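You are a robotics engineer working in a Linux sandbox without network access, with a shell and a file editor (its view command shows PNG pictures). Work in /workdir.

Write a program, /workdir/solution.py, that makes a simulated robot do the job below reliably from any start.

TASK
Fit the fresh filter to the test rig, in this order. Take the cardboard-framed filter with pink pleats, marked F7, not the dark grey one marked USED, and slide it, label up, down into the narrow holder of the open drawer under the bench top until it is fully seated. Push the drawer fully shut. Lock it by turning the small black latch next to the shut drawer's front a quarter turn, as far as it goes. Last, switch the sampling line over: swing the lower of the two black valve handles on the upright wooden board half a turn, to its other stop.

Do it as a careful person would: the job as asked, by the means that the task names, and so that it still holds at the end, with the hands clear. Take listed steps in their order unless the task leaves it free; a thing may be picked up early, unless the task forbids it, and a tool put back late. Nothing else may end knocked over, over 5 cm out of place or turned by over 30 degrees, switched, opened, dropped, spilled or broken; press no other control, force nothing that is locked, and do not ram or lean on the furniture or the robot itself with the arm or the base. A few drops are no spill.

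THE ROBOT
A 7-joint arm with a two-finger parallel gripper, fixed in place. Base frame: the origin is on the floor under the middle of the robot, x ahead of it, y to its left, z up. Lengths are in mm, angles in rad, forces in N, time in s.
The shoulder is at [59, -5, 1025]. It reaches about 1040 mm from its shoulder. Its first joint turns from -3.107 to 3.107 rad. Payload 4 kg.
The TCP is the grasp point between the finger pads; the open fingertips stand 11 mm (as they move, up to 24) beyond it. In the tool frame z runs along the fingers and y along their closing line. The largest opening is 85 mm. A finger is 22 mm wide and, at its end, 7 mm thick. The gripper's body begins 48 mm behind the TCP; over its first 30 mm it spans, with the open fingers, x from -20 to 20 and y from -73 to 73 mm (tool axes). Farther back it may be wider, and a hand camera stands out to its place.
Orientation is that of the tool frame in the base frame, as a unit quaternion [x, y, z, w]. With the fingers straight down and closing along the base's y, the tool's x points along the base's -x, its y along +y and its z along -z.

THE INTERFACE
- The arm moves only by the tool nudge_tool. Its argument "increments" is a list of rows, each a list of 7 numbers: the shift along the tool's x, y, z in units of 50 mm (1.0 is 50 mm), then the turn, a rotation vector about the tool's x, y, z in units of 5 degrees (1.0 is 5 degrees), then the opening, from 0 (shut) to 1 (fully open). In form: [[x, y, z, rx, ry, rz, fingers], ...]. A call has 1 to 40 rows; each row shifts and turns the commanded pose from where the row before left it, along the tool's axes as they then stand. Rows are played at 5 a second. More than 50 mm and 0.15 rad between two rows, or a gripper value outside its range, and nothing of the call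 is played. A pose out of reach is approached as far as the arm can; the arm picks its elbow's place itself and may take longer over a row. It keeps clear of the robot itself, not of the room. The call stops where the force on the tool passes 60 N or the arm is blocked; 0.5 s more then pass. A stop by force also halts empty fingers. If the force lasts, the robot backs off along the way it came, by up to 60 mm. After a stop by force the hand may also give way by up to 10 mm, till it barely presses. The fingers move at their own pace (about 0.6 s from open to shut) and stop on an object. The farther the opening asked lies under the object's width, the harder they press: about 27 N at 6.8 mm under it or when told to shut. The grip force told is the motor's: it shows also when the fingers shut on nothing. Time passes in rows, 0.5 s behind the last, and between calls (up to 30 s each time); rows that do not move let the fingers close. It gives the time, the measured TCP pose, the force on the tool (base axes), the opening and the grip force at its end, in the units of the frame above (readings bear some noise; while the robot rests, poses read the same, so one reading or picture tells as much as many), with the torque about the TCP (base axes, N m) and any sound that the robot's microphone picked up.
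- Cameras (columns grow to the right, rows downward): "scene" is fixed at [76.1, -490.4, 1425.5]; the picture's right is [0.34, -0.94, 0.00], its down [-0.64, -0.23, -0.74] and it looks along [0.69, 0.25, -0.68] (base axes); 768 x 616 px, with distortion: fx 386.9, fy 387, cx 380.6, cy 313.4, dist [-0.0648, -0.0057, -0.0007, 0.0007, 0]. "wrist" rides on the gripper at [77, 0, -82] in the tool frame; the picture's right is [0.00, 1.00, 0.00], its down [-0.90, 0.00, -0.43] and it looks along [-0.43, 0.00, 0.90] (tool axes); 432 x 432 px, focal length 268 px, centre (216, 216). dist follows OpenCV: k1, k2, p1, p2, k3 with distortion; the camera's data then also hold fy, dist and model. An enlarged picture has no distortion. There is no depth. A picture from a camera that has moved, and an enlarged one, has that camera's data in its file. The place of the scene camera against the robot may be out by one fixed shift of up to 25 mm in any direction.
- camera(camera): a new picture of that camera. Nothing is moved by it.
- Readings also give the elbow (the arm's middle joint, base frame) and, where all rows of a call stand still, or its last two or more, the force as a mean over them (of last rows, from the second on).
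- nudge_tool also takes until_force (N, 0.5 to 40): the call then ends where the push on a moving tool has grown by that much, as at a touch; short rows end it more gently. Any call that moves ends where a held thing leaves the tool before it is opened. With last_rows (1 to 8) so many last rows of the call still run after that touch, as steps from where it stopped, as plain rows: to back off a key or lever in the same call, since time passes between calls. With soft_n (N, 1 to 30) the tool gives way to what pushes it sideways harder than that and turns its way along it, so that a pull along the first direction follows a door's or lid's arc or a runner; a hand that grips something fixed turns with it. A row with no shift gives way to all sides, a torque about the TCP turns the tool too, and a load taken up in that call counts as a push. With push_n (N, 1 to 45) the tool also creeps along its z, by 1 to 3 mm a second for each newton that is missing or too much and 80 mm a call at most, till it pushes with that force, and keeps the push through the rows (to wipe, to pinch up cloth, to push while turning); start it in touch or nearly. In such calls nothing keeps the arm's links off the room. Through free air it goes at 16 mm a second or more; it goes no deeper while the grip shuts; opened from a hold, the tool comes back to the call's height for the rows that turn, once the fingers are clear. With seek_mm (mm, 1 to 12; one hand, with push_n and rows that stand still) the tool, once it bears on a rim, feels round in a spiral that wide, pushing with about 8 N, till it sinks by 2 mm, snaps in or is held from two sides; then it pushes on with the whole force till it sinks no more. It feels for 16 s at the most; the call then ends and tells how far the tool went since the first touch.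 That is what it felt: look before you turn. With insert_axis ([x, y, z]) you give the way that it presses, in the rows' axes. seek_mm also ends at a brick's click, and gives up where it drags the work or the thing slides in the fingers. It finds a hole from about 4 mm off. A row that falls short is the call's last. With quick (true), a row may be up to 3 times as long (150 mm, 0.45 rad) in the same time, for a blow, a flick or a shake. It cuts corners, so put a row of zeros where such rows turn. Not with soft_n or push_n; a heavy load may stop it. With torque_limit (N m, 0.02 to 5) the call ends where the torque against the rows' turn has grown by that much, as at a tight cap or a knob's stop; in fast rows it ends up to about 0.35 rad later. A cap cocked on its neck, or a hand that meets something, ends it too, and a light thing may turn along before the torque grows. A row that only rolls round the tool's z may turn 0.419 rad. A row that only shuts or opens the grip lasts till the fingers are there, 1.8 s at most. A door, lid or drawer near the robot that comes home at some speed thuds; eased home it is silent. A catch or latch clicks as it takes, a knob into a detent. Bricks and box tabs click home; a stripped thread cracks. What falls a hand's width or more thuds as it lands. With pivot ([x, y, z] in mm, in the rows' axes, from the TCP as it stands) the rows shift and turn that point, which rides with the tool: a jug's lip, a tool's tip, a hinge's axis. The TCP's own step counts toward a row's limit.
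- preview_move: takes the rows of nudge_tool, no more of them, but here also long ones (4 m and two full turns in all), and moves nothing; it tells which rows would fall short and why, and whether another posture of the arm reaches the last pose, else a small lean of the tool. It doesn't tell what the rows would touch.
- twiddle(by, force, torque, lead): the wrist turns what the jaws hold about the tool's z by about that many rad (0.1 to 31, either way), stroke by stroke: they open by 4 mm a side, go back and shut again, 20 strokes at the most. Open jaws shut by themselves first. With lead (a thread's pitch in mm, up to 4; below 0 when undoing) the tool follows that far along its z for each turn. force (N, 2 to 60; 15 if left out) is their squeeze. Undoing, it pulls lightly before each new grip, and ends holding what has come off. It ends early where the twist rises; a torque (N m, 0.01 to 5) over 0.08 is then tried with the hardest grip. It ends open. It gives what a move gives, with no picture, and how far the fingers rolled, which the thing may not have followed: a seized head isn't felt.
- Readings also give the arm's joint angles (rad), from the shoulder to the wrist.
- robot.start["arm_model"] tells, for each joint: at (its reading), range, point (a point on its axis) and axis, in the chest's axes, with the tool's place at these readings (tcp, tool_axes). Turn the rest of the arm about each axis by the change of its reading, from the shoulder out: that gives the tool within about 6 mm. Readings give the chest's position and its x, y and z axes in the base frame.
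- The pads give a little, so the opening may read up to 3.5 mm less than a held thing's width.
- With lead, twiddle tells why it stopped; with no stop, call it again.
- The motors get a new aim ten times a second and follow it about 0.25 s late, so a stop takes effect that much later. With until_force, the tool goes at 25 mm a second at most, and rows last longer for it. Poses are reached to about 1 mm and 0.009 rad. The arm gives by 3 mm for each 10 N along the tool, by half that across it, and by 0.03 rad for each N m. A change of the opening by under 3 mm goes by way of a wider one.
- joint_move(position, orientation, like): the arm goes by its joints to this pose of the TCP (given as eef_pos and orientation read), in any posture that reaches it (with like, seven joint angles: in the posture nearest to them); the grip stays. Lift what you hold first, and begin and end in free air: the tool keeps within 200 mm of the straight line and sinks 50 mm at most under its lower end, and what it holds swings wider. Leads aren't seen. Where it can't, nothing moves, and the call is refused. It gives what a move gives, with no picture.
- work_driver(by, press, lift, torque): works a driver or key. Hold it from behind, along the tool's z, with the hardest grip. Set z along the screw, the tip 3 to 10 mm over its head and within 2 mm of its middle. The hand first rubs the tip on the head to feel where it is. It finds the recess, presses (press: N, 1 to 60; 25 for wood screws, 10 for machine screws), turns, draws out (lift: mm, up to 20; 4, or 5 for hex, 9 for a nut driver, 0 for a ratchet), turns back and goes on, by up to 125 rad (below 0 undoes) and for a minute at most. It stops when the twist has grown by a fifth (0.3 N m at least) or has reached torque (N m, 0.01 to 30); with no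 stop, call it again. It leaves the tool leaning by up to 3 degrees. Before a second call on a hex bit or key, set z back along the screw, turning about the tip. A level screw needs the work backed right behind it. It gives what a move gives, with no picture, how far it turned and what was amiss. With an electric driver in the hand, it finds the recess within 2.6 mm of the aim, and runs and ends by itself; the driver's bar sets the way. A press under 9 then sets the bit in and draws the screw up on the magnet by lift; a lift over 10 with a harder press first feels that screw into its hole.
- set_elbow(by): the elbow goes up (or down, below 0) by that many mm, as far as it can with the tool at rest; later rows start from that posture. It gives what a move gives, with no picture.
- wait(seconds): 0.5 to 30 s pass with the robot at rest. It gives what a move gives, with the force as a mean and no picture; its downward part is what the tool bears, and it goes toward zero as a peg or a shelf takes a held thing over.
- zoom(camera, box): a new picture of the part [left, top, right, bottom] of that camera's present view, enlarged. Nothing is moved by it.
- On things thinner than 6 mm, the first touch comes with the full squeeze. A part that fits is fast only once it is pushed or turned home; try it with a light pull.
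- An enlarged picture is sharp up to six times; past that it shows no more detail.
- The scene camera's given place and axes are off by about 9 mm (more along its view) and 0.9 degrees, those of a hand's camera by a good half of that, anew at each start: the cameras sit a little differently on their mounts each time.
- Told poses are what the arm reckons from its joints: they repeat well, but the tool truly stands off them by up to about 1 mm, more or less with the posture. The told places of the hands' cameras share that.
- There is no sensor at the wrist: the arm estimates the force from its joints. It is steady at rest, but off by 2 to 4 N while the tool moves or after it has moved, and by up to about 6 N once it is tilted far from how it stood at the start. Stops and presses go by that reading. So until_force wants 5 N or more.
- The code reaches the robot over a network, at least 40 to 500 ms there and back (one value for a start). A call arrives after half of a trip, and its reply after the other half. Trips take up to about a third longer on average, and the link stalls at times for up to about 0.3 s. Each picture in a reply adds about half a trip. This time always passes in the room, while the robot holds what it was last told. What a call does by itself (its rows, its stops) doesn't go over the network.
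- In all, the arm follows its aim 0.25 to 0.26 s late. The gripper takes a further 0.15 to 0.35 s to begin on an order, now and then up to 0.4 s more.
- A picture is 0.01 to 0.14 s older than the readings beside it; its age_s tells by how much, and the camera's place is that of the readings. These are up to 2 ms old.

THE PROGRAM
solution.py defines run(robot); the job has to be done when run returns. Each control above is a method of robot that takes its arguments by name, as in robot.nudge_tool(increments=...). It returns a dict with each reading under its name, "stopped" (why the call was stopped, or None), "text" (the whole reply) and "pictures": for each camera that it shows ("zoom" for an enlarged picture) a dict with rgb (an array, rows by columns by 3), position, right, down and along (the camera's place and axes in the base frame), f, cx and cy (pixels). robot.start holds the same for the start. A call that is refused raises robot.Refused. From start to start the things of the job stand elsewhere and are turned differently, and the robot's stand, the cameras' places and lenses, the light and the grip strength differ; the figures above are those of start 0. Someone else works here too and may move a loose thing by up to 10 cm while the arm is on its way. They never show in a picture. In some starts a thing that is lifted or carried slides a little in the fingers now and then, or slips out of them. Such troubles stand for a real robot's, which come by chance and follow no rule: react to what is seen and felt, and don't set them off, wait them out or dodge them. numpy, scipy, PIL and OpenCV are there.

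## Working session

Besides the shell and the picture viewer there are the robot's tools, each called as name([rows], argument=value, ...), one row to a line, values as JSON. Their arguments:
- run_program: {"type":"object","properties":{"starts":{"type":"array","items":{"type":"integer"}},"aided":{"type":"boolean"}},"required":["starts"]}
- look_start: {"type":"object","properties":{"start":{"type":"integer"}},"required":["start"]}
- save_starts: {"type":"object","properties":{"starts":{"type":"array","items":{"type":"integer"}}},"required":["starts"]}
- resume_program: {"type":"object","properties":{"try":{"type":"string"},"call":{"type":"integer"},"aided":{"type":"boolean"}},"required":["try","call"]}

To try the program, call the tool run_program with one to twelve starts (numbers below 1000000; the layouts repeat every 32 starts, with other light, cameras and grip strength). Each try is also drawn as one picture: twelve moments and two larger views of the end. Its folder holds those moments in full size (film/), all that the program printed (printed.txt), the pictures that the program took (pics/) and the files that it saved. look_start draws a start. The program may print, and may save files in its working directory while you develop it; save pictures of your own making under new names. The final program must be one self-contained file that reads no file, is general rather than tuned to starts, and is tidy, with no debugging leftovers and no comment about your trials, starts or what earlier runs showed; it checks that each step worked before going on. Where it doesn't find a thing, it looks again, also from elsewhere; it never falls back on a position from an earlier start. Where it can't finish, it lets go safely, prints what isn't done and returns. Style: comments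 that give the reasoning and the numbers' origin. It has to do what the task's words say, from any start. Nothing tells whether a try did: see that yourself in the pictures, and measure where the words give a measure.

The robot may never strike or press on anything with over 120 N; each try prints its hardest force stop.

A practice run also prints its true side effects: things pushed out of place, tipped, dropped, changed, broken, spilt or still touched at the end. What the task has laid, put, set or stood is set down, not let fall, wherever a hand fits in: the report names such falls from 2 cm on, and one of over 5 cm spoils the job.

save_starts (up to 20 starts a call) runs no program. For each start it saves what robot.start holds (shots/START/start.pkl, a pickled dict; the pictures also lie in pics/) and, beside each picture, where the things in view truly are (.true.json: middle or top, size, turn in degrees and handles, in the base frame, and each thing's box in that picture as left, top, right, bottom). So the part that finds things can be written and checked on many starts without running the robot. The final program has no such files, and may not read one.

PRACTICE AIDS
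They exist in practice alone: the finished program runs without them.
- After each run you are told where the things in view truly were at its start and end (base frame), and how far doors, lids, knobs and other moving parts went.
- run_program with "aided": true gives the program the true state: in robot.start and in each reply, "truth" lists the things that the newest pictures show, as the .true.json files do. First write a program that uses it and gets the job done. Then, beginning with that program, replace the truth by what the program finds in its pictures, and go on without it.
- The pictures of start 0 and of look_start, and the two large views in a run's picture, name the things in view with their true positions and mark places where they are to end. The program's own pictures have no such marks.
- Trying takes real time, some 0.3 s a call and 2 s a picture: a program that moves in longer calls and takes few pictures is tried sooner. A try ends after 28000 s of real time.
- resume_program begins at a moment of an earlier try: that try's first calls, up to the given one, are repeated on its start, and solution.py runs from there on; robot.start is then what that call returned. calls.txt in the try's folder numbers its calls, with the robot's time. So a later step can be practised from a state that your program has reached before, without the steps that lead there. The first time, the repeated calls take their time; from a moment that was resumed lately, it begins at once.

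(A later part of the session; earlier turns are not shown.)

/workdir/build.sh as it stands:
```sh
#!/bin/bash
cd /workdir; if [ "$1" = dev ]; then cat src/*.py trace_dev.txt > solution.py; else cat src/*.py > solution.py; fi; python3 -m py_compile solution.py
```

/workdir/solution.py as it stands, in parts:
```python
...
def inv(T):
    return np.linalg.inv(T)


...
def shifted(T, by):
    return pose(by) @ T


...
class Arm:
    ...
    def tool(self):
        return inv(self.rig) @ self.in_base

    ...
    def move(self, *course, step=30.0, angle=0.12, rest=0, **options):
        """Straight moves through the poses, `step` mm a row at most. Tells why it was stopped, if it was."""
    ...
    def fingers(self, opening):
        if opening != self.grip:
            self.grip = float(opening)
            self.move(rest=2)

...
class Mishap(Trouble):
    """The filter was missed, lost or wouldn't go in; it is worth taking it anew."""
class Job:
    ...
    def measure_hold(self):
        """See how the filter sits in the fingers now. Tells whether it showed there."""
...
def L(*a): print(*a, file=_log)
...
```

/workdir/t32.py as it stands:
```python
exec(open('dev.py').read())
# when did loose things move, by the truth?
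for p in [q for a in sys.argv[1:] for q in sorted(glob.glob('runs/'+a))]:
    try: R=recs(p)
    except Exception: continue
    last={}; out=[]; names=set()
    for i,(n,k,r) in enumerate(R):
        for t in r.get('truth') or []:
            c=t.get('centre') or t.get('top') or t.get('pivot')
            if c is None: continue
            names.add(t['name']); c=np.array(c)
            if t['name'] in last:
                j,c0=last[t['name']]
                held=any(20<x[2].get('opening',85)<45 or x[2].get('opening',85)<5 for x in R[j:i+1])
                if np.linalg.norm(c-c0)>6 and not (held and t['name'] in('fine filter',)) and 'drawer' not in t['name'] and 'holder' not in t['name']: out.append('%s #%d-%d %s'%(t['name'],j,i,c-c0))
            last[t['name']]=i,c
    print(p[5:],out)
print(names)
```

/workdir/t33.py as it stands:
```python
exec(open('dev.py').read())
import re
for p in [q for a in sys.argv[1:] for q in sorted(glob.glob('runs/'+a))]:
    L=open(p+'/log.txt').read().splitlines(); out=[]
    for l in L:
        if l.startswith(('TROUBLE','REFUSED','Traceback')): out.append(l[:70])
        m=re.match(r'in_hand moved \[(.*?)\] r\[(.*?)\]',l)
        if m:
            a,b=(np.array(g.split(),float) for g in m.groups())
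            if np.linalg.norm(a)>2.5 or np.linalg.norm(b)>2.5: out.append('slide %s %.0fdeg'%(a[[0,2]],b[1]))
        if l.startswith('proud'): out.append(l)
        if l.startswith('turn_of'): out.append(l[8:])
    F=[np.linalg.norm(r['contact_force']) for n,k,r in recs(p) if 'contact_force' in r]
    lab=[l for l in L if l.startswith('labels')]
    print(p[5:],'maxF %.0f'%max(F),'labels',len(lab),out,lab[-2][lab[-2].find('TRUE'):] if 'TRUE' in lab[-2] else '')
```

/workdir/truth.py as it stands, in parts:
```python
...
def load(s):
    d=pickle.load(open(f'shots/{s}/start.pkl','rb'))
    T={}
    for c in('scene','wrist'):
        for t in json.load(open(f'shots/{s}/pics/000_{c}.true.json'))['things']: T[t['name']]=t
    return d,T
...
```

run_program(starts=[24,25,26,27,28,30,31], aided=true)

```text
start 24: the program ran to its end; ended at 201 s after 72 calls; force stops 0; side effects: none; picture: runs/013_start24/film.png
truly, at the start (base frame, mm): fine filter middle [558.0, 414.0, 950.0], turned -135.0 degrees; holder in the filter drawer top [612.0, 117.0, 695.0], turned -45.0 degrees; filter drawer middle [541.0, 48.0, 717.0], slid to 390.0 (shut 0.0, open 390.0); drawer latch middle [733.0, 145.0, 755.0], turned to 90.0 degrees (shut 0.0, open 90.0); lower sample valve middle [665.0, 470.0, 972.0], turned to -90.0 degrees (shut -90.0, open 90.0); upper pressure valve middle [653.0, 482.0, 1089.0], turned to 90.0 degrees (shut -90.0, open 90.0)
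truly, at the end (base frame, mm): filter drawer middle [817.0, 324.0, 717.0], slid to -0.0 (shut 0.0, open 390.0); drawer latch middle [730.0, 149.0, 750.0], turned to 0.0 degrees (shut 0.0, open 90.0); lower sample valve middle [650.0, 485.0, 972.0], turned to 90.0 degrees (shut -90.0, open 90.0); upper pressure valve middle [651.0, 483.0, 1089.0], turned to 90.0 degrees (shut -90.0, open 90.0); valve board middle [687.0, 513.0, 1018.0], turned -47.0 degrees; upstream sample tube middle [590.0, 682.0, 1074.0]; downstream earth lead middle [831.0, 465.0, 995.0]; downstream pressure tube middle [884.0, 347.0, 1098.0]; clogged filter middle [806.0, 212.0, 950.0], turned -45.0 degrees; upstream pressure tube middle [511.0, 719.0, 1090.0]; upstream clamp knob middle [564.0, 720.0, 1006.0], turned to 0.0 degrees (shut 0.0, open 180.0); board earth lead middle [600.0, 677.0, 911.0]; downstream sample tube middle [916.0, 310.0, 1042.0]; valve earth lead middle [710.0, 735.0, 1000.0]; upstream probe carriage middle [535.0, 765.0, 993.0], slid to -0.0 (shut -20.0, open 40.0); downstream earth clip middle [968.0, 355.0, 995.0], turned -45.0 degrees
truly, parts that move: filter drawer slides from 0 (shut) to 390 (open) mm: 390 at the start, -0 to 390 on the way, -0 at the end; drawer latch turns from 0 (shut) to 90 (open) degrees: 90 at the start, -0 to 90 on the way, 0 at the end; lower sample valve turns from -90 (shut) to 90 (open) degrees: -90 at the start, -90 to 90 on the way, 90 at the end; upper pressure valve turns from -90 (shut) to 90 (open) degrees: 90 at the start, 90 to 90 on the way, 90 at the end; upstream clamp knob turns from 0 (shut) to 180 (open) degrees: 0 at the start, 0 to 0 on the way, 0 at the end; upstream probe carriage slides from -20 (shut) to 40 (open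) mm: -0 at the start, -0 to -0 on the way, -0 at the end; downstream probe carriage slides from -20 (shut) to 40 (open) mm: -0 at the start, -0 to -0 on the way, -0 at the end; downstream clamp knob turns from 0 (shut) to 180 (open) degrees: 0 at the start, 0 to 0 on the way, 0 at the end
The filter is seated, the drawer shut and locked, and the valve switched.

start 25: the program ran to its end; ended at 178 s after 71 calls; force stops 0; side effects: none; picture: runs/013_start25/film.png
truly, at the start (base frame, mm): fine filter middle [744.0, 294.0, 950.0], turned 96.0 degrees; holder in the filter drawer top [612.0, 117.0, 695.0], turned -45.0 degrees; filter drawer middle [541.0, 48.0, 717.0], slid to 390.0 (shut 0.0, open 390.0); drawer latch middle [733.0, 145.0, 755.0], turned to 90.0 degrees (shut 0.0, open 90.0); lower sample valve middle [665.0, 471.0, 972.0], turned to -90.0 degrees (shut -90.0, open 90.0)
truly, at the end (base frame, mm): filter drawer middle [817.0, 324.0, 717.0], slid to -0.0 (shut 0.0, open 390.0); drawer latch middle [730.0, 149.0, 750.0], turned to -0.0 degrees (shut 0.0, open 90.0); lower sample valve middle [651.0, 484.0, 972.0], turned to 90.0 degrees (shut -90.0, open 90.0); upper pressure valve middle [653.0, 482.0, 1089.0], turned to 90.0 degrees (shut -90.0, open 90.0); valve board middle [688.0, 512.0, 1018.0], turned -45.0 degrees; upstream sample tube middle [590.0, 681.0, 1074.0]; downstream earth lead middle [831.0, 467.0, 995.0]; downstream pressure tube middle [886.0, 348.0, 1099.0]; upstream pressure tube middle [511.0, 718.0, 1090.0]; board earth lead middle [600.0, 676.0, 913.0]; downstream sample tube middle [918.0, 311.0, 1041.0]; upstream probe carriage middle [535.0, 766.0, 993.0], slid to -0.0 (shut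 -20.0, open 40.0); downstream earth clip middle [968.0, 356.0, 995.0], turned -45.0 degrees; upstream probe stand middle [517.0, 810.0, 1025.0], turned -45.0 degrees
truly, parts that move: filter drawer slides from 0 (shut) to 390 (open) mm: 390 at the start, -0 to 390 on the way, -0 at the end; drawer latch turns from 0 (shut) to 90 (open) degrees: 90 at the start, -0 to 90 on the way, -0 at the end; lower sample valve turns from -90 (shut) to 90 (open) degrees: -90 at the start, -90 to 90 on the way, 90 at the end; upper pressure valve turns from -90 (shut) to 90 (open) degrees: 90 at the start, 90 to 90 on the way, 90 at the end; downstream clamp knob turns from 0 (shut) to 180 (open) degrees: 0 at the start, 0 to 0 on the way, 0 at the end; downstream probe carriage slides from -20 (shut) to 40 (open) mm: -0 at the start, -0 to -0 on the way, -0 at the end; upstream clamp knob turns from 0 (shut) to 180 (open) degrees: 0 at the start, 0 to 0 on the way, -0 at the end; upstream probe carriage slides from -20 (shut) to 40 (open) mm: -0 at the start, -0 to -0 on the way, -0 at the end
The filter is seated, the drawer shut and locked, and the valve switched.

start 26: the program ran to its end; ended at 190 s after 71 calls; force stops 0; side effects: none; picture: runs/013_start26/film.png
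truly, at the start (base frame, mm): fine filter middle [685.0, 390.0, 950.0], turned -128.0 degrees; holder in the filter drawer top [541.0, 188.0, 695.0], turned -45.0 degrees; filter drawer middle [470.0, 119.0, 717.0], slid to 390.0 (shut 0.0, open 390.0); drawer latch middle [663.0, 216.0, 755.0], turned to 90.0 degrees (shut 0.0, open 90.0); lower sample valve middle [594.0, 541.0, 972.0], turned to -90.0 degrees (shut -90.0, open 90.0)
truly, at the end (base frame, mm): filter drawer middle [746.0, 395.0, 717.0], slid to -0.0 (shut 0.0, open 390.0); drawer latch middle [659.0, 220.0, 750.0], turned to -0.0 degrees (shut 0.0, open 90.0); lower sample valve middle [581.0, 553.0, 972.0], turned to 90.0 degrees (shut -90.0, open 90.0); upper pressure valve middle [583.0, 551.0, 1089.0], turned to 90.0 degrees (shut -90.0, open 90.0); valve board middle [619.0, 581.0, 1018.0], turned -46.0 degrees; upstream sample tube middle [520.0, 751.0, 1073.0]; downstream earth lead middle [761.0, 537.0, 995.0]; downstream pressure tube middle [815.0, 417.0, 1098.0]; upstream pressure tube middle [442.0, 788.0, 1090.0]; board earth lead middle [531.0, 747.0, 914.0]; downstream sample tube middle [847.0, 380.0, 1042.0]; upstream probe carriage middle [464.0, 836.0, 993.0], slid to -0.0 (shut -20.0, open 40.0); downstream earth clip middle [897.0, 426.0, 995.0], turned -45.0 degrees; upstream probe stand middle [446.0, 881.0, 1025.0], turned -45.0 degrees
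truly, parts that move: filter drawer slides from 0 (shut) to 390 (open) mm: 390 at the start, -0 to 390 on the way, -0 at the end; drawer latch turns from 0 (shut) to 90 (open) degrees: 90 at the start, -0 to 90 on the way, -0 at the end; lower sample valve turns from -90 (shut) to 90 (open) degrees: -90 at the start, -90 to 90 on the way, 90 at the end; upper pressure valve turns from -90 (shut) to 90 (open) degrees: 90 at the start, 90 to 90 on the way, 90 at the end; downstream clamp knob turns from 0 (shut) to 180 (open) degrees: 0 at the start, 0 to 0 on the way, 0 at the end; downstream probe carriage slides from -20 (shut) to 40 (open) mm: -0 at the start, -0 to -0 on the way, -0 at the end; upstream clamp knob turns from 0 (shut) to 180 (open) degrees: 0 at the start, 0 to 0 on the way, 0 at the end; upstream probe carriage slides from -20 (shut) to 40 (open) mm: -0 at the start, -0 to -0 on the way, -0 at the end
The filter is seated, the drawer shut and locked, and the valve switched.

start 27: the program ran to its end; ended at 166 s after 69 calls; force stops 0; side effects: none; picture: runs/013_start27/film.png
truly, at the start (base frame, mm): fine filter middle [502.0, 484.0, 950.0], turned -179.0 degrees; holder in the filter drawer top [541.0, 187.0, 695.0], turned -45.0 degrees; filter drawer middle [470.0, 119.0, 717.0], slid to 390.0 (shut 0.0, open 390.0); drawer latch middle [663.0, 216.0, 755.0], turned to 90.0 degrees (shut 0.0, open 90.0); lower sample valve middle [594.0, 541.0, 972.0], turned to -90.0 degrees (shut -90.0, open 90.0)
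truly, at the end (base frame, mm): filter drawer middle [746.0, 395.0, 717.0], slid to -0.0 (shut 0.0, open 390.0); drawer latch middle [659.0, 219.0, 750.0], turned to 0.0 degrees (shut 0.0, open 90.0); lower sample valve middle [581.0, 556.0, 972.0], turned to 90.0 degrees (shut -90.0, open 90.0); upper pressure valve middle [582.0, 554.0, 1089.0], turned to 90.0 degrees (shut -90.0, open 90.0); valve board middle [618.0, 584.0, 1018.0], turned -46.0 degrees; upstream sample tube middle [520.0, 753.0, 1074.0]; downstream earth lead middle [761.0, 537.0, 995.0]; downstream pressure tube middle [814.0, 418.0, 1098.0]; diluter tube middle [707.0, 667.0, 1004.0]; upstream pressure tube middle [441.0, 790.0, 1090.0]; clogged filter middle [741.0, 277.0, 950.0], turned -45.0 degrees; board earth lead middle [530.0, 748.0, 911.0]; downstream sample tube middle [846.0, 381.0, 1041.0]; upstream probe carriage middle [464.0, 836.0, 993.0], slid to -0.0 (shut -20.0, open 40.0); valve earth lead middle [640.0, 806.0, 1000.0]; front blue clip middle [742.0, 777.0, 1031.0], turned -45.0 degrees
truly, parts that move: filter drawer slides from 0 (shut) to 390 (open) mm: 390 at the start, -0 to 390 on the way, -0 at the end; drawer latch turns from 0 (shut) to 90 (open) degrees: 90 at the start, -0 to 90 on the way, 0 at the end; lower sample valve turns from -90 (shut) to 90 (open) degrees: -90 at the start, -90 to 90 on the way, 90 at the end; upper pressure valve turns from -90 (shut) to 90 (open) degrees: 90 at the start, 90 to 90 on the way, 90 at the end; upstream clamp knob turns from 0 (shut) to 180 (open) degrees: 0 at the start, 0 to 0 on the way, 0 at the end; upstream probe carriage slides from -20 (shut) to 40 (open) mm: -0 at the start, -0 to -0 on the way, -0 at the end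; downstream probe carriage slides from -20 (shut) to 40 (open) mm: -0 at the start, -0 to -0 on the way, -0 at the end; downstream clamp knob turns from 0 (shut) to 180 (open) degrees: 0 at the start, 0 to 0 on the way, 0 at the end
The filter is seated, the drawer shut and locked, and the valve switched.

start 28: the program ran to its end; ended at 168 s after 67 calls; force stops 0; side effects: none; picture: runs/013_start28/film.png
truly, at the start (base frame, mm): fine filter middle [192.0, 646.0, 950.0], turned 8.0 degrees; holder in the filter drawer top [400.0, 465.0, 695.0], turned 0.0 degrees; filter drawer middle [399.0, 367.0, 717.0], slid to 390.0 (shut 0.0, open 390.0); drawer latch middle [466.0, 571.0, 755.0], turned to 90.0 degrees (shut 0.0, open 90.0); lower sample valve middle [188.0, 753.0, 972.0], turned to -90.0 degrees (shut -90.0, open 90.0); upper pressure valve middle [171.0, 752.0, 1089.0], turned to 90.0 degrees (shut -90.0, open 90.0)
truly, at the end (base frame, mm): filter drawer middle [399.0, 757.0, 717.0], slid to -0.0 (shut 0.0, open 390.0); drawer latch middle [461.0, 571.0, 750.0], turned to -0.0 degrees (shut 0.0, open 90.0); lower sample valve middle [169.0, 753.0, 972.0], turned to 90.0 degrees (shut -90.0, open 90.0); upper pressure valve middle [172.0, 752.0, 1089.0], turned to 90.0 degrees (shut -90.0, open 90.0); valve board middle [175.0, 799.0, 1018.0], turned 0.0 degrees; upstream sample tube middle [-14.0, 848.0, 1074.0]; downstream earth lead middle [308.0, 868.0, 995.0]; downstream pressure tube middle [431.0, 822.0, 1099.0]; upstream pressure tube middle [-96.0, 818.0, 1090.0]; upstream clamp knob middle [-60.0, 858.0, 1006.0], turned to 0.0 degrees (shut 0.0, open 180.0); clogged filter middle [498.0, 670.0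, 950.0], turned 0.0 degrees; board earth lead middle [-4.0, 852.0, 914.0]; downstream sample tube middle [480.0, 819.0, 1041.0]; valve earth lead middle [33.0, 971.0, 1000.0]; upstream probe carriage middle [-113.0, 870.0, 993.0], slid to -0.0 (shut -20.0, open 40.0); downstream earth clip middle [483.0, 886.0, 995.0], turned 0.0 degrees
truly, parts that move: filter drawer slides from 0 (shut) to 390 (open) mm: 390 at the start, -0 to 390 on the way, -0 at the end; drawer latch turns from 0 (shut) to 90 (open) degrees: 90 at the start, -0 to 90 on the way, -0 at the end; lower sample valve turns from -90 (shut) to 90 (open) degrees: -90 at the start, -90 to 90 on the way, 90 at the end; upper pressure valve turns from -90 (shut) to 90 (open) degrees: 90 at the start, 90 to 90 on the way, 90 at the end; downstream probe carriage slides from -20 (shut) to 40 (open) mm: -0 at the start, -0 to -0 on the way, -0 at the end; downstream clamp knob turns from 0 (shut) to 180 (open) degrees: 0 at the start, 0 to 0 on the way, 0 at the end; upstream probe carriage slides from -20 (shut) to 40 (open) mm: -0 at the start, -0 to -0 on the way, -0 at the end; upstream clamp knob turns from 0 (shut) to 180 (open) degrees: 0 at the start, 0 to 0 on the way, 0 at the end
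The filter is seated, the drawer shut and locked, and the valve switched.

start 30: the program ran to its end; ended at 171 s after 64 calls; force stops 0; side effects: none; picture: runs/013_start30/film.png
truly, at the start (base frame, mm): fine filter middle [590.0, 138.0, 950.0], turned 161.0 degrees; holder in the filter drawer top [612.0, -166.0, 695.0], turned -45.0 degrees; filter drawer middle [541.0, -234.0, 717.0], slid to 390.0 (shut 0.0, open 390.0); drawer latch middle [733.0, -137.0, 755.0], turned to 90.0 degrees (shut 0.0, open 90.0); lower sample valve middle [665.0, 188.0, 972.0], turned to -90.0 degrees (shut -90.0, open 90.0); upper pressure valve middle [653.0, 199.0, 1089.0], turned to 90.0 degrees (shut -90.0, open 90.0); clogged filter middle [779.0, -44.0, 950.0], turned -45.0 degrees; valve board middle [688.0, 230.0, 1018.0], turned -45.0 degrees
truly, at the end (base frame, mm): filter drawer middle [817.0, 41.0, 717.0], slid to -0.0 (shut 0.0, open 390.0); drawer latch middle [730.0, -134.0, 750.0], turned to 0.0 degrees (shut 0.0, open 90.0); lower sample valve middle [651.0, 202.0, 972.0], turned to 90.0 degrees (shut -90.0, open 90.0); upper pressure valve middle [653.0, 200.0, 1089.0], turned to 90.0 degrees (shut -90.0, open 90.0); valve board middle [688.0, 230.0, 1018.0], turned -45.0 degrees; upstream sample tube middle [590.0, 398.0, 1074.0]; clogged filter middle [779.0, -44.0, 950.0], turned -45.0 degrees; downstream earth lead middle [832.0, 184.0, 995.0]; downstream pressure tube middle [886.0, 66.0, 1099.0]; upstream pressure tube middle [511.0, 435.0, 1090.0]; board earth lead middle [599.0, 394.0, 913.0]; downstream sample tube middle [918.0, 29.0, 1041.0]; valve earth lead middle [710.0, 453.0, 1000.0]; upstream probe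 carriage middle [535.0, 483.0, 993.0], slid to -0.0 (shut -20.0, open 40.0); downstream earth clip middle [968.0, 73.0, 995.0], turned -45.0 degrees; upstream probe stand middle [517.0, 527.0, 1025.0], turned -45.0 degrees
truly, parts that move: filter drawer slides from 0 (shut) to 390 (open) mm: 390 at the start, -0 to 390 on the way, -0 at the end; drawer latch turns from 0 (shut) to 90 (open) degrees: 90 at the start, -0 to 90 on the way, 0 at the end; lower sample valve turns from -90 (shut) to 90 (open) degrees: -90 at the start, -90 to 90 on the way, 90 at the end; upper pressure valve turns from -90 (shut) to 90 (open) degrees: 90 at the start, 90 to 90 on the way, 90 at the end; upstream clamp knob turns from 0 (shut) to 180 (open) degrees: 0 at the start, 0 to 0 on the way, 0 at the end; downstream probe carriage slides from -20 (shut) to 40 (open) mm: -0 at the start, -0 to -0 on the way, -0 at the end; downstream clamp knob turns from 0 (shut) to 180 (open) degrees: 0 at the start, 0 to 0 on the way, 0 at the end; upstream probe carriage slides from -20 (shut) to 40 (open) mm: -0 at the start, -0 to -0 on the way, -0 at the end
The filter is seated, the drawer shut and locked, and the valve switched.

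start 31: the program ran to its end; ended at 171 s after 70 calls; force stops 0; side effects: none; picture: runs/013_start31/film.png
truly, at the start (base frame, mm): fine filter middle [462.0, 596.0, 950.0], turned 159.0 degrees; holder in the filter drawer top [450.0, 415.0, 695.0], turned 0.0 degrees; filter drawer middle [449.0, 317.0, 717.0], slid to 390.0 (shut 0.0, open 390.0); drawer latch middle [516.0, 521.0, 755.0], turned to 90.0 degrees (shut 0.0, open 90.0); lower sample valve middle [238.0, 703.0, 972.0], turned to -90.0 degrees (shut -90.0, open 90.0); upper pressure valve middle [221.0, 702.0, 1089.0], turned to 90.0 degrees (shut -90.0, open 90.0); upstream sample tube middle [35.0, 798.0, 1074.0]
truly, at the end (base frame, mm): filter drawer middle [449.0, 707.0, 717.0], slid to -0.0 (shut 0.0, open 390.0); drawer latch middle [511.0, 521.0, 750.0], turned to -0.0 degrees (shut 0.0, open 90.0); lower sample valve middle [220.0, 701.0, 972.0], turned to 90.0 degrees (shut -90.0, open 90.0); upper pressure valve middle [223.0, 701.0, 1089.0], turned to 90.0 degrees (shut -90.0, open 90.0); valve board middle [227.0, 747.0, 1018.0], turned -1.0 degrees; upstream sample tube middle [37.0, 798.0, 1073.0]; downstream earth lead middle [359.0, 817.0, 995.0]; downstream pressure tube middle [482.0, 771.0, 1098.0]; upstream pressure tube middle [-45.0, 769.0, 1090.0]; upstream clamp knob middle [-10.0, 808.0, 1006.0], turned to -0.0 degrees (shut 0.0, open 180.0); board earth lead middle [47.0, 803.0, 915.0]; downstream sample tube middle [531.0, 768.0, 1042.0]; valve earth lead middle [84.0, 920.0, 1000.0]; upstream probe carriage middle [-63.0, 820.0, 993.0], slid to -0.0 (shut -20.0, open 40.0); downstream earth clip middle [533.0, 836.0, 995.0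], turned 0.0 degrees; upstream probe stand middle [-107.0, 838.0, 1025.0], turned 0.0 degrees
truly, parts that move: filter drawer slides from 0 (shut) to 390 (open) mm: 390 at the start, -0 to 390 on the way, -0 at the end; drawer latch turns from 0 (shut) to 90 (open) degrees: 90 at the start, -0 to 90 on the way, -0 at the end; lower sample valve turns from -90 (shut) to 90 (open) degrees: -90 at the start, -90 to 90 on the way, 90 at the end; upper pressure valve turns from -90 (shut) to 90 (open) degrees: 90 at the start, 90 to 90 on the way, 90 at the end; downstream clamp knob turns from 0 (shut) to 180 (open) degrees: 0 at the start, 0 to 0 on the way, 0 at the end; downstream probe carriage slides from -20 (shut) to 40 (open) mm: -0 at the start, -0 to -0 on the way, -0 at the end; upstream clamp knob turns from 0 (shut) to 180 (open) degrees: 0 at the start, 0 to 0 on the way, -0 at the end; upstream probe carriage slides from -20 (shut) to 40 (open) mm: -0 at the start, -0 to -0 on the way, -0 at the end
The filter is seated, the drawer shut and locked, and the valve switched.
```

```bash
cd /workdir; python3 t33.py '013*'; python3 t32.py '013*' | sed 's/lower sample valve[^]]*]//' | head -7; grep -h "^labels" runs/013*/log.txt | cut -c1-200 | head -40
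```

```text
013_start24 maxF 6 labels 5 ['proud 0.1', 'proud 0.8', '-89.0', '-3.1', '180.0'] TRUE [ -65.5 -117.6  745. ] r[ -0.  -0. -90.] tilt 0
013_start25 maxF 6 labels 6 ['proud 0.7', 'proud -0.2', '-90.2', '-5.5', '181.7'] TRUE [ -64.2 -116.1  745. ] r[ -0.  -0. -90.] tilt 0
013_start26 maxF 7 labels 6 ['proud 0.9', 'proud -2.0', '-90.8', '-8.7', '180.9'] TRUE [ -65.7 -117.2  745. ] r[ 0.  0. 90.] tilt 0
013_start27 maxF 5 labels 5 ['proud 1.0', 'proud 0.3', '-90.3', '-6.0', '181.6'] TRUE [ -65.9 -118.3  745. ] r[  0.    0.  -89.1] tilt 0
013_start28 maxF 7 labels 6 ['slide [ 0.4 -5.6] -1deg', 'proud -0.4', 'proud -1.1', '-90.0', '-5.9', '181.4'] TRUE [ -65.2 -118.2  745. ] r[ 0.   0.  90.1] tilt 0
013_start30 maxF 6 labels 5 ['proud 0.5', 'proud -0.3', '-90.0', '-2.0', '181.5'] TRUE [ -65.2 -117.2  745. ] r[ -0.   -0.  -90.1] tilt 0
013_start31 maxF 7 labels 6 ['proud 1.5', 'proud 1.4', '-87.6', '-2.9', '179.4'] TRUE [ -66.3 -117.4  745. ] r[  0.    0.  -89.9] tilt 0
013_start24 ['']
013_start25 ['']
013_start26 ['fine filter #19-20 [-5. -7.  2.]', '', 'upper pressure valve #64-65 [5. 4. 3.]', 'upstream pressure tube #64-65 [6. 4. 0.]']
013_start27 ['']
013_start28 ['']
013_start30 ['']
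013_start31 ['']
labels {'F7': '[-313.4   54.3  950. ] r[ 0.   0.  -0.3]', 'USED': '[  3.8  87.3 950. ] r[ 0.   0.  89.5]'} TRUE [-313.7   55.7  950. ] r[ 0.  0. -0.] tilt 0
labels {'F7': '[-313.3   54.8  950. ] r[0.  0.  0.4]'} TRUE [-313.7   55.7  950. ] r[ 0.  0. -0.] tilt 0
labels {'F7': '[-313.2   55.1  950. ] r[0.  0.  0.4]'} TRUE [-313.7   55.7  950. ] r[ 0.  0. -0.] tilt 0
labels {'F7': '[ -66.  -117.9  744.5] r[  0.    0.  -89.6]'} TRUE [ -65.5 -117.6  745. ] r[ -0.  -0. -90.] tilt 0
labels {'USED': '[  5.2  89.9 950. ] r[ 0.   0.  89.5]'} TRUE [-65.5 272.7 745. ] r[ -0.  -0. -90.] tilt 0
labels {'F7': '[-99.2 101.3 950. ] r[  -0.    -0.  -128.8]'} TRUE [-97.2 101.1 950. ] r[  -0.   -0. -129.] tilt 0
labels {'F7': '[-97.4 103.1 950. ] r[  -0.    -0.  -130.4]', 'USED': '[279.9  87.  950. ] r[ 0.   0.  89.6]'} TRUE [-97.2 101.  950. ] r[  -0.   -0. -129.] tilt 0
labels {'F7': '[-98.4 100.7 950. ] r[  -0.    -0.  -129.2]'} TRUE [-97.2 101.  950. ] r[  -0.   -0. -129.] tilt 0
labels {'F7': '[-97.7 101.6 950. ] r[  -0.    -0.  -129.2]'} TRUE [-97.2 101.  950. ] r[  -0.   -0. -129.] tilt 0
labels {'F7': '[ -65.2 -116.   744.5] r[  0.    0.  -89.8]'} TRUE [ -64.2 -116.1  745. ] r[ -0.  -0. -90.] tilt 0
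labels {} TRUE [-64.6 273.6 745. ] r[ -0.  -0. -90.] tilt 0
labels {'F7': '[-107.6  127.7  950. ] r[0. 0. 6.]'} TRUE [-107.5  126.8  950. ] r[0. 0. 7.] tilt 0
labels {'F7': '[-107.3  127.6  950. ] r[0.  0.  5.5]', 'USED': '[113.3 121.8 950. ] r[ 0.   0.  90.9]'} TRUE [-107.4  126.7  950. ] r[0. 0. 7.] tilt 0
labels {'F7': '[-108.1  126.2  950. ] r[0.  0.  6.5]'} TRUE [-107.4  126.7  950. ] r[0. 0. 7.] tilt 0
labels {'F7': '[-105.1  126.7  950. ] r[0.  0.  6.6]'} TRUE [-107.4  126.7  950. ] r[0. 0. 7.] tilt 0
labels {'F7': '[ -67.  -117.5  744.5] r[ 0.   0.  90.3]'} TRUE [ -65.7 -117.2  745. ] r[ 0.  0. 90.] tilt 0
labels {} TRUE [-66.4 272.4 745. ] r[ 0.  0. 90.] tilt 0
labels {'F7': '[-302.7   65.7  950. ] r[  0.    0.  -44.3]', 'USED': '[ 11.2  87.1 950. ] r[ 0.   0.  89.7]'} TRUE [-302.4   65.3  950. ] r[  0.    0.  -44.1] tilt 0
labels {'F7': '[-303.1   65.   950. ] r[  0.    0.  -45.1]'} TRUE [-302.4   65.3  950. ] r[  0.    0.  -44.1] tilt 0
labels {'F7': '[-302.6   65.5  950. ] r[  0.   0. -44.]'} TRUE [-302.4   65.3  950. ] r[  0.    0.  -44.1] tilt 0
labels {'F7': '[ -66.  -118.3  744.5] r[  0.    0.  -89.1]'} TRUE [ -65.9 -118.3  745. ] r[  0.    0.  -89.1] tilt 0
labels {'USED': '[ 11.4  87.1 950. ] r[ 0.   0.  90.5]'} TRUE [-65.2 272.1 745. ] r[  0.    0.  -89.1] tilt 0
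labels {'F7': '[-273.6   62.9  950. ] r[ 0.   0.  97.6]'} TRUE [-274.3   62.6  950. ] r[ 0.  0. 98.] tilt 0
labels {'USED': '[ 32.1  87.3 950. ] r[ 0.   0.  89.9]'} TRUE [-274.5   62.5  950. ] r[ 0.   0.  98.1] tilt 0
labels {'F7': '[-275.    62.8  950. ] r[ 0.   0.  97.9]'} TRUE [-274.5   62.5  950. ] r[ 0.   0.  98.1] tilt 0
labels {'F7': '[-274.7   63.3  950. ] r[ 0.   0.  97.9]'} TRUE [-274.5   62.5  950. ] r[ 0.   0.  98.1] tilt 0
labels {'F7': '[ -66.2 -118.6  744.5] r[ 0.   0.  90.4]'} TRUE [ -65.2 -118.2  745. ] r[ 0.   0.  90.1] tilt 0
labels {'USED': '[ 31.3  87.  950. ] r[ 0.  0. 90.]'} TRUE [-65.8 271.8 745. ] r[ 0.   0.  90.1] tilt 0
labels {'F7': '[-295.    81.9  950. ] r[  0.   0. -64.]', 'USED': '[-34.2  86.5 950. ] r[ 0.   0.  90.2]'} TRUE [-294.7   81.8  950. ] r[  0.    0.  -64.1] tilt 0
labels {'F7': '[-294.9   81.1  950. ] r[  0.    0.  -63.8]'} TRUE [-294.7   81.8  950. ] r[  0.    0.  -64.1] tilt 0
labels {'F7': '[-295.1   81.9  950. ] r[  0.    0.  -63.8]'} TRUE [-294.7   81.8  950. ] r[  0.    0.  -64.1] tilt 0
labels {'F7': '[ -66.1 -117.8  744.5] r[  0.   0. -90.]'} TRUE [ -65.2 -117.2  745. ] r[ -0.   -0.  -90.1] tilt 0
labels {} TRUE [-64.5 273.1 745. ] r[ -0.   -0.  -90.1] tilt 0
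labels {'F7': '[-54.4  63.3 950. ] r[  -0.    -0.  -111.3]'} TRUE [-54.6  63.6 950. ] r[  -0.    -0.  -110.9] tilt 0
labels {'F7': '[-54.8  64.1 950. ] r[  -0.    -0.  -110.7]', 'USED': '[271.   88.4 950. ] r[ 0.   0.  89.6]'} TRUE [-54.7  63.6 950. ] r[  -0.    -0.  -110.9] tilt 0
labels {'F7': '[-54.4  62.9 950. ] r[  -0.    -0.  -111.5]'} TRUE [-54.7  63.6 950. ] r[  -0.    -0.  -110.9] tilt 0
labels {'F7': '[-54.4  62.5 950. ] r[  -0.    -0.  -111.5]'} TRUE [-54.7  63.6 950. ] r[  -0.    -0.  -110.9] tilt 0
labels {'F7': '[ -65.2 -117.5  744.5] r[ -0.   -0.  -90.4]'} TRUE [ -66.3 -117.4  745. ] r[  0.    0.  -89.9] tilt 0
labels {} TRUE [-67.1 272.6 745. ] r[  0.    0.  -89.9] tilt 0
```

```bash
cd /workdir && cat > inject_dev.txt <<'E'

# ---- development only: injected faults, chosen by where the filter stands
_MODES = %s
_M = {}
def _mode(j):
    if 'm' not in _M:
        c = np.array(next(t for t in j.arm.robot.start['truth'] if t['name'] == 'fine filter')['centre'])
        _M['m'] = min(_MODES, key=lambda k: np.linalg.norm(c - _MODES[k])); L('MODE', _M['m'])
    return _M['m']
def _once(key, n=1):
    _M[key] = _M.get(key, 0) + 1
    return _M[key] <= n
_carry, _note, _lower = Job.carry, Job.note_filters, Job.lower
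def carry(j, *p, **k):
    a = j.arm
    if _mode(j) == 'drop' and _once('drop'):
        a.move(*(T @ inv(j.held) for T in p), **k); a.fingers(60); a.move(shifted(a.tool, 70 * Z)); a.fingers(0)
        if not j.measure_hold(): raise Mishap('injected drop')
    if _mode(j) == 'back' and k.get('step') == 20 and _once('back'):
        _carry(j, *p, **k); raise Mishap('injected')
    if _mode(j) == 'rim' and _M.get('lower', 0) < 6 and k.get('step') == 10 and p[0][2, 3] < 850:
        pass
    _carry(j, *p, **k)
def lower(j, by):
    if _mode(j) == 'rim' and j.arm.tool[2, 3] < 900 and _once('lower', 6): j.arm.move(shifted(j.arm.tool, 9 * Y))
    _lower(j, by)
def note(j, view):
    at = _note(j, view)
    near = at is not None and np.linalg.norm((j.arm.tool - at)[:3, 3])
    if at is not None and _mode(j) == 'early' and near > 200 and 'seen' not in _M: return shifted(at, (70, 20, 0))
    if at is not None and _mode(j) == 'late' and near > 105 and 'seen' not in _M: return shifted(at, (20, -15, 0))
    if at is not None or j.arm.grip < 80: _M['seen'] = 1
    return at
Job.carry, Job.note_filters, Job.lower = carry, note, lower
E
cat > mkinj.py <<'E'
import json,sys,glob,pickle
M={}
for a in sys.argv[1:]:
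    k,s=a.split('='); 
    T=json.load(open(glob.glob('shots/%d/**/*scene*.true.json'%(int(s)%32),recursive=True)[0]))
    T=T if isinstance(T,list) else next(v for v in T.values() if isinstance(v,list))
    M[k]=next(t for t in T if t['name']=='fine filter')['centre']
print(M); open('solution.py','a').write(open('inject_dev.txt').read()%repr(M))
E
./build.sh dev && python3 mkinj.py drop=44 back=36 early=37 late=38 rim=39 && python3 -m py_compile solution.py
```

```text
{'drop': [283.0, 708.0, 950.0], 'back': [460.0, 638.0, 950.0], 'early': [625.0, 279.0, 950.0], 'late': [517.0, 386.0, 950.0], 'rim': [490.0, -495.0, 950.0]}
```

run_program(starts=[44,36,37,38,39], aided=true)

```text
start 44: the program ran to its end; ended at 236 s after 84 calls; force stops 0; side effects: none; picture: runs/014_start44/film.png
truly, at the start (base frame, mm): fine filter middle [283.0, 708.0, 950.0], turned 105.0 degrees; holder in the filter drawer top [400.0, 465.0, 695.0], turned 0.0 degrees; filter drawer middle [399.0, 367.0, 717.0], slid to 390.0 (shut 0.0, open 390.0); drawer latch middle [466.0, 571.0, 755.0], turned to 90.0 degrees (shut 0.0, open 90.0); lower sample valve middle [188.0, 753.0, 972.0], turned to -90.0 degrees (shut -90.0, open 90.0); upper pressure valve middle [171.0, 752.0, 1089.0], turned to 90.0 degrees (shut -90.0, open 90.0)
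truly, at the end (base frame, mm): filter drawer middle [399.0, 757.0, 717.0], slid to -0.0 (shut 0.0, open 390.0); lower sample valve middle [168.0, 753.0, 972.0], turned to 90.0 degrees (shut -90.0, open 90.0); upper pressure valve middle [171.0, 753.0, 1089.0], turned to 90.0 degrees (shut -90.0, open 90.0); valve board middle [174.0, 799.0, 1018.0], turned 0.0 degrees; board earth clip middle [90.0, 805.0, 946.0], turned 0.0 degrees; upstream sample tube middle [-14.0, 849.0, 1074.0]; downstream earth lead middle [308.0, 868.0, 995.0]; clogged filter middle [444.0, 670.0, 950.0], turned 0.0 degrees; downstream pressure tube middle [430.0, 822.0, 1099.0]; upstream pressure tube middle [-96.0, 819.0, 1090.0]; upstream clamp knob middle [-60.0, 858.0, 1006.0], turned to 0.0 degrees (shut 0.0, open 180.0); board earth lead middle [-4.0, 853.0, 913.0]; downstream sample tube middle [479.0, 819.0, 1041.0]; valve earth lead middle [32.0, 972.0, 1000.0]; upstream probe carriage middle [-113.0, 870.0, 993.0], slid to -0.0 (shut -20.0, open 40.0); downstream earth clip middle [483.0, 886.0, 995.0], turned 0.0 degrees
truly, parts that move: filter drawer slides from 0 (shut) to 390 (open) mm: 390 at the start, -0 to 390 on the way, -0 at the end; drawer latch turns from 0 (shut) to 90 (open) degrees: 90 at the start, -0 to 90 on the way, -0 at the end; lower sample valve turns from -90 (shut) to 90 (open) degrees: -90 at the start, -90 to 90 on the way, 90 at the end; upper pressure valve turns from -90 (shut) to 90 (open) degrees: 90 at the start, 90 to 90 on the way, 90 at the end; downstream probe carriage slides from -20 (shut) to 40 (open) mm: -0 at the start, -0 to -0 on the way, -0 at the end; downstream clamp knob turns from 0 (shut) to 180 (open) degrees: 0 at the start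, 0 to 0 on the way, 0 at the end; upstream clamp knob turns from 0 (shut) to 180 (open) degrees: 0 at the start, 0 to 0 on the way, 0 at the end; upstream probe carriage slides from -20 (shut) to 40 (open) mm: -0 at the start, -0 to -0 on the way, -0 at the end
The filter is seated, the drawer shut and locked, and the valve switched.

start 36: the program ran to its end; ended at 255 s after 97 calls; force stops 0; side effects: none; picture: runs/014_start36/film.png
truly, at the start (base frame, mm): fine filter middle [460.0, 638.0, 950.0], turned 95.0 degrees; holder in the filter drawer top [500.0, 365.0, 695.0], turned 0.0 degrees; filter drawer middle [499.0, 267.0, 717.0], slid to 390.0 (shut 0.0, open 390.0); drawer latch middle [566.0, 471.0, 755.0], turned to 90.0 degrees (shut 0.0, open 90.0); lower sample valve middle [288.0, 653.0, 972.0], turned to -90.0 degrees (shut -90.0, open 90.0); upstream pressure tube middle [4.0, 718.0, 1090.0]; upper pressure valve middle [271.0, 652.0, 1089.0], turned to 90.0 degrees (shut -90.0, open 90.0); upstream sample tube middle [85.0, 748.0, 1074.0]; upstream clamp knob middle [40.0, 758.0, 1006.0], turned to 0.0 degrees (shut 0.0, open 180.0); upstream probe carriage middle [-13.0, 770.0, 993.0], slid to -0.0 (shut -20.0, open 40.0); valve board middle [274.0, 699.0, 1018.0], turned 0.0 degrees; board earth lead middle [96.0, 752.0, 913.0]
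truly, at the end (base frame, mm): filter drawer middle [499.0, 657.0, 717.0], slid to -0.0 (shut 0.0, open 390.0); drawer latch middle [561.0, 471.0, 750.0], turned to -0.0 degrees (shut 0.0, open 90.0); lower sample valve middle [269.0, 652.0, 972.0], turned to 90.0 degrees (shut -90.0, open 90.0); upper pressure valve middle [272.0, 652.0, 1089.0], turned to 90.0 degrees (shut -90.0, open 90.0); valve board middle [275.0, 698.0, 1018.0], turned 0.0 degrees; upstream sample tube middle [86.0, 748.0, 1074.0]; downstream earth lead middle [408.0, 768.0, 995.0]; downstream pressure tube middle [530.0, 722.0, 1099.0]; upstream pressure tube middle [4.0, 718.0, 1090.0]; upstream clamp knob middle [40.0, 758.0, 1006.0], turned to 0.0 degrees (shut 0.0, open 180.0); board earth lead middle [96.0, 752.0, 914.0]; downstream sample tube middle [579.0, 719.0, 1041.0]; valve earth lead middle [132.0, 871.0, 1000.0]; upstream probe carriage middle [-13.0, 770.0, 993.0], slid to -0.0 (shut -20.0, open 40.0); downstream earth clip middle [583.0, 786.0, 995.0], turned 0.0 degrees; upstream probe stand middle [-57.0, 788.0, 1025.0], turned 0.0 degrees
truly, parts that move: filter drawer slides from 0 (shut) to 390 (open) mm: 390 at the start, -0 to 390 on the way, -0 at the end; drawer latch turns from 0 (shut) to 90 (open) degrees: 90 at the start, -0 to 90 on the way, -0 at the end; lower sample valve turns from -90 (shut) to 90 (open) degrees: -90 at the start, -90 to 90 on the way, 90 at the end; upper pressure valve turns from -90 (shut) to 90 (open) degrees: 90 at the start, 90 to 90 on the way, 90 at the end; upstream clamp knob turns from 0 (shut) to 180 (open) degrees: 0 at the start, 0 to 0 on the way, 0 at the end; upstream probe carriage slides from -20 (shut) to 40 (open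) mm: -0 at the start, -0 to -0 on the way, -0 at the end; downstream clamp knob turns from 0 (shut) to 180 (open) degrees: 0 at the start, 0 to 0 on the way, 0 at the end; downstream probe carriage slides from -20 (shut) to 40 (open) mm: -0 at the start, -0 to -0 on the way, -0 at the end
The filter is seated, the drawer shut and locked, and the valve switched.

start 37: the program ran to its end; ended at 181 s after 69 calls; force stops 0; side effects: none; picture: runs/014_start37/film.png
truly, at the start (base frame, mm): fine filter middle [625.0, 279.0, 950.0], turned 66.0 degrees; holder in the filter drawer top [682.0, -25.0, 695.0], turned -45.0 degrees; filter drawer middle [612.0, -93.0, 717.0], slid to 390.0 (shut 0.0, open 390.0); drawer latch middle [804.0, 4.0, 755.0], turned to 90.0 degrees (shut 0.0, open 90.0); lower sample valve middle [736.0, 329.0, 972.0], turned to -90.0 degrees (shut -90.0, open 90.0); upper pressure valve middle [724.0, 340.0, 1089.0], turned to 90.0 degrees (shut -90.0, open 90.0); clogged filter middle [814.0, 134.0, 950.0], turned -45.0 degrees
truly, at the end (base frame, mm): filter drawer middle [888.0, 183.0, 717.0], slid to -0.0 (shut 0.0, open 390.0); drawer latch middle [801.0, 7.0, 750.0], turned to 0.0 degrees (shut 0.0, open 90.0); lower sample valve middle [722.0, 343.0, 972.0], turned to 90.0 degrees (shut -90.0, open 90.0); upper pressure valve middle [723.0, 341.0, 1089.0], turned to 90.0 degrees (shut -90.0, open 90.0); valve board middle [759.0, 371.0, 1018.0], turned -46.0 degrees; clogged filter middle [814.0, 134.0, 950.0], turned -45.0 degrees; upstream sample tube middle [661.0, 540.0, 1074.0]; downstream earth lead middle [902.0, 325.0, 995.0]; downstream pressure tube middle [956.0, 207.0, 1099.0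]; upstream pressure tube middle [582.0, 577.0, 1090.0]; upstream clamp knob middle [635.0, 579.0, 1006.0], turned to 0.0 degrees (shut 0.0, open 180.0); board earth lead middle [671.0, 535.0, 912.0]; downstream sample tube middle [988.0, 169.0, 1041.0]; upstream probe carriage middle [606.0, 624.0, 993.0], slid to -0.0 (shut -20.0, open 40.0); valve earth lead middle [781.0, 594.0, 1000.0]; downstream earth clip middle [1039.0, 214.0, 995.0], turned -45.0 degrees
truly, parts that move: filter drawer slides from 0 (shut) to 390 (open) mm: 390 at the start, -0 to 390 on the way, -0 at the end; drawer latch turns from 0 (shut) to 90 (open) degrees: 90 at the start, -0 to 90 on the way, 0 at the end; lower sample valve turns from -90 (shut) to 90 (open) degrees: -90 at the start, -90 to 90 on the way, 90 at the end; upper pressure valve turns from -90 (shut) to 90 (open) degrees: 90 at the start, 90 to 90 on the way, 90 at the end; upstream clamp knob turns from 0 (shut) to 180 (open) degrees: 0 at the start, 0 to 0 on the way, 0 at the end; upstream probe carriage slides from -20 (shut) to 40 (open) mm: -0 at the start, -0 to -0 on the way, -0 at the end; downstream probe carriage slides from -20 (shut) to 40 (open) mm: -0 at the start, -0 to -0 on the way, -0 at the end; downstream clamp knob turns from 0 (shut) to 180 (open) degrees: 0 at the start, 0 to 0 on the way, 0 at the end
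The filter is seated, the drawer shut and locked, and the valve switched.

start 38: the program ran to its end; ended at 203 s after 72 calls; force stops 0; side effects: none; picture: runs/014_start38/film.png
truly, at the start (base frame, mm): fine filter middle [517.0, 386.0, 950.0], turned 95.0 degrees; holder in the filter drawer top [650.0, 215.0, 695.0], turned 0.0 degrees; filter drawer middle [649.0, 117.0, 717.0], slid to 390.0 (shut 0.0, open 390.0); drawer latch middle [716.0, 321.0, 755.0], turned to 90.0 degrees (shut 0.0, open 90.0); lower sample valve middle [438.0, 503.0, 972.0], turned to -90.0 degrees (shut -90.0, open 90.0)
truly, at the end (base frame, mm): filter drawer middle [649.0, 507.0, 717.0], slid to -0.0 (shut 0.0, open 390.0); drawer latch middle [711.0, 321.0, 750.0], turned to -0.0 degrees (shut 0.0, open 90.0); lower sample valve middle [418.0, 503.0, 972.0], turned to 90.0 degrees (shut -90.0, open 90.0); upper pressure valve middle [420.0, 503.0, 1089.0], turned to 90.0 degrees (shut -90.0, open 90.0); valve board middle [424.0, 549.0, 1018.0], turned -1.0 degrees; board earth clip middle [339.0, 555.0, 946.0], turned -1.0 degrees; upstream sample tube middle [235.0, 599.0, 1074.0]; downstream pressure tube middle [680.0, 572.0, 1098.0]; upstream pressure tube middle [153.0, 569.0, 1090.0]; upstream clamp knob middle [190.0, 608.0, 1006.0], turned to 0.0 degrees (shut 0.0, open 180.0); board earth lead middle [246.0, 603.0, 912.0]; downstream sample tube middle [729.0, 568.0, 1041.0]; upstream probe carriage middle [137.0, 620.0, 993.0], slid to -0.0 (shut -20.0, open 40.0); valve earth lead middle [282.0, 722.0, 1000.0]; downstream earth clip middle [733.0, 636.0, 995.0], turned 0.0 degrees
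truly, parts that move: filter drawer slides from 0 (shut) to 390 (open) mm: 390 at the start, -0 to 390 on the way, -0 at the end; drawer latch turns from 0 (shut) to 90 (open) degrees: 90 at the start, -0 to 90 on the way, -0 at the end; lower sample valve turns from -90 (shut) to 90 (open) degrees: -90 at the start, -90 to 90 on the way, 90 at the end; upper pressure valve turns from -90 (shut) to 90 (open) degrees: 90 at the start, 90 to 90 on the way, 90 at the end; downstream probe carriage slides from -20 (shut) to 40 (open) mm: -0 at the start, -0 to -0 on the way, -0 at the end; downstream clamp knob turns from 0 (shut) to 180 (open) degrees: 0 at the start, 0 to 0 on the way, 0 at the end; upstream clamp knob turns from 0 (shut) to 180 (open) degrees: 0 at the start, 0 to 0 on the way, 0 at the end; upstream probe carriage slides from -20 (shut) to 40 (open) mm: -0 at the start, -0 to -0 on the way, -0 at the end
The filter is seated, the drawer shut and locked, and the valve switched.

start 39: the program ran to its end; ended at 343 s after 147 calls; force stops 0; side effects: none; picture: runs/014_start39/film.png
truly, at the start (base frame, mm): fine filter middle [490.0, -495.0, 950.0], turned -159.0 degrees; holder in the filter drawer top [315.0, -550.0, 695.0], turned -90.0 degrees; filter drawer middle [217.0, -549.0, 717.0], slid to 390.0 (shut 0.0, open 390.0); drawer latch middle [421.0, -616.0, 755.0], turned to 90.0 degrees (shut 0.0, open 90.0); lower sample valve middle [603.0, -338.0, 972.0], turned to -90.0 degrees (shut -90.0, open 90.0); upstream pressure tube middle [668.0, -54.0, 1090.0]; upstream sample tube middle [698.0, -136.0, 1074.0]; upstream clamp knob middle [708.0, -90.0, 1006.0], turned to 0.0 degrees (shut 0.0, open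 180.0); upstream probe carriage middle [720.0, -37.0, 993.0], slid to -0.0 (shut -20.0, open 40.0); upstream earth clip middle [727.0, 37.0, 997.0], turned -90.0 degrees; upstream probe stand middle [738.0, 7.0, 1025.0], turned -90.0 degrees; upper pressure valve middle [602.0, -321.0, 1089.0], turned to 90.0 degrees (shut -90.0, open 90.0); board earth clip middle [654.0, -239.0, 946.0], turned -90.0 degrees; board earth lead middle [702.0, -146.0, 913.0]; valve board middle [649.0, -324.0, 1018.0], turned -90.0 degrees; valve earth lead middle [822.0, -182.0, 1000.0]
truly, at the end (base frame, mm): filter drawer middle [607.0, -549.0, 717.0], slid to -0.0 (shut 0.0, open 390.0); drawer latch middle [421.0, -611.0, 750.0], turned to -0.0 degrees (shut 0.0, open 90.0); lower sample valve middle [604.0, -318.0, 972.0], turned to 89.5 degrees (shut -90.0, open 90.0); upper pressure valve middle [603.0, -321.0, 1089.0], turned to 90.0 degrees (shut -90.0, open 90.0); valve board middle [650.0, -325.0, 1018.0], turned -91.0 degrees; upstream sample tube middle [699.0, -136.0, 1074.0]; downstream earth lead middle [718.0, -458.0, 995.0]; downstream pressure tube middle [672.0, -580.0, 1098.0]; diluter tube middle [771.0, -328.0, 1004.0]; upstream pressure tube middle [670.0, -54.0, 1090.0]; upstream clamp knob middle [708.0, -90.0, 1006.0], turned to 0.0 degrees (shut 0.0, open 180.0); board earth lead middle [703.0, -146.0, 912.0]; downstream sample tube middle [668.0, -630.0, 1041.0]; upstream probe carriage middle [720.0, -37.0, 993.0], slid to -0.0 (shut -20.0, open 40.0); valve earth lead middle [822.0, -183.0, 1000.0]
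truly, parts that move: filter drawer slides from 0 (shut) to 390 (open) mm: 390 at the start, -0 to 390 on the way, -0 at the end; drawer latch turns from 0 (shut) to 90 (open) degrees: 90 at the start, -0 to 90 on the way, -0 at the end; lower sample valve turns from -90 (shut) to 90 (open) degrees: -90 at the start, -90 to 89.5 on the way, 89.5 at the end; upstream clamp knob turns from 0 (shut) to 180 (open) degrees: 0 at the start, 0 to 0 on the way, 0 at the end; upstream probe carriage slides from -20 (shut) to 40 (open) mm: -0 at the start, -0 to -0 on the way, -0 at the end; upper pressure valve turns from -90 (shut) to 90 (open) degrees: 90 at the start, 90 to 90 on the way, 90 at the end; downstream clamp knob turns from 0 (shut) to 180 (open) degrees: 0 at the start, 0 to 0 on the way, 0 at the end; downstream probe carriage slides from -20 (shut) to 40 (open) mm: -0 at the start, -0 to -0 on the way, -0 at the end
The filter is seated, the drawer shut and locked, and the valve switched.
```

```bash
cd /workdir; grep -H MODE runs/014*/log.txt; python3 t33.py '014*'; python3 t32.py '014*' | sed 's/lower sample valve[^]]*]//' | head -5
```

```text
runs/014_start36/log.txt:MODE back
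runs/014_start37/log.txt:MODE early
runs/014_start38/log.txt:MODE late
runs/014_start39/log.txt:MODE rim
runs/014_start44/log.txt:MODE drop
014_start36 maxF 7 labels 9 ['TROUBLE injected', 'proud 0.2', 'proud 0.0', '-90.4', '-2.3', '179.5'] TRUE [ -66.2 -115.9  745. ] r[  0.   0. -90.] tilt 0
014_start37 maxF 9 labels 6 ['proud 0.5', 'proud -0.1', '-90.4', '-2.9', '179.9'] TRUE [ -66.3 -116.   745. ] r[  0.   0. -89.] tilt 0
014_start38 maxF 4 labels 8 ['TROUBLE the filter was moved', 'proud 0.8', 'proud -0.5', '-89.1', '-5.5', '181.7'] TRUE [ -65.5 -116.7  745. ] r[ 0.  0. 90.] tilt 0
014_start39 maxF 6 labels 9 ['proud 42.8', 'proud 42.2', 'proud 42.5', 'proud 43.2', 'proud 42.2', 'proud 42.4', "TROUBLE the filter won't go down into the holder", 'slide [-0.3 -4.4] -0deg', 'proud 0.4', 'proud -1.2', '-90.0', '-5.7', '182.4'] TRUE [ -66.7 -118.2  745. ] r[ 0.  0. 90.] tilt 0
014_start44 maxF 6 labels 8 ['TROUBLE injected drop', 'proud 0.7', 'proud -0.4', '-87.6', '-9.1', '181.4'] TRUE [ -67.5 -117.1  745. ] r[ -0.   -0.  -90.1] tilt 0
014_start36 ['fine filter #15-16 [ 1. -8.  2.]', 'fine filter #36-37 [-1. 10. -2.]', 'fine filter #45-46 [ 1. -9.  2.]', '']
014_start37 ['']
014_start38 ['']
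014_start39 ['memory card #87-130 [-358. 1131.  -13.]', '']
014_start44 ['fine filter #14-15 [ 2. -8.  2.]', 'fine filter #31-32 [ 2. -8.  2.]', '']
```

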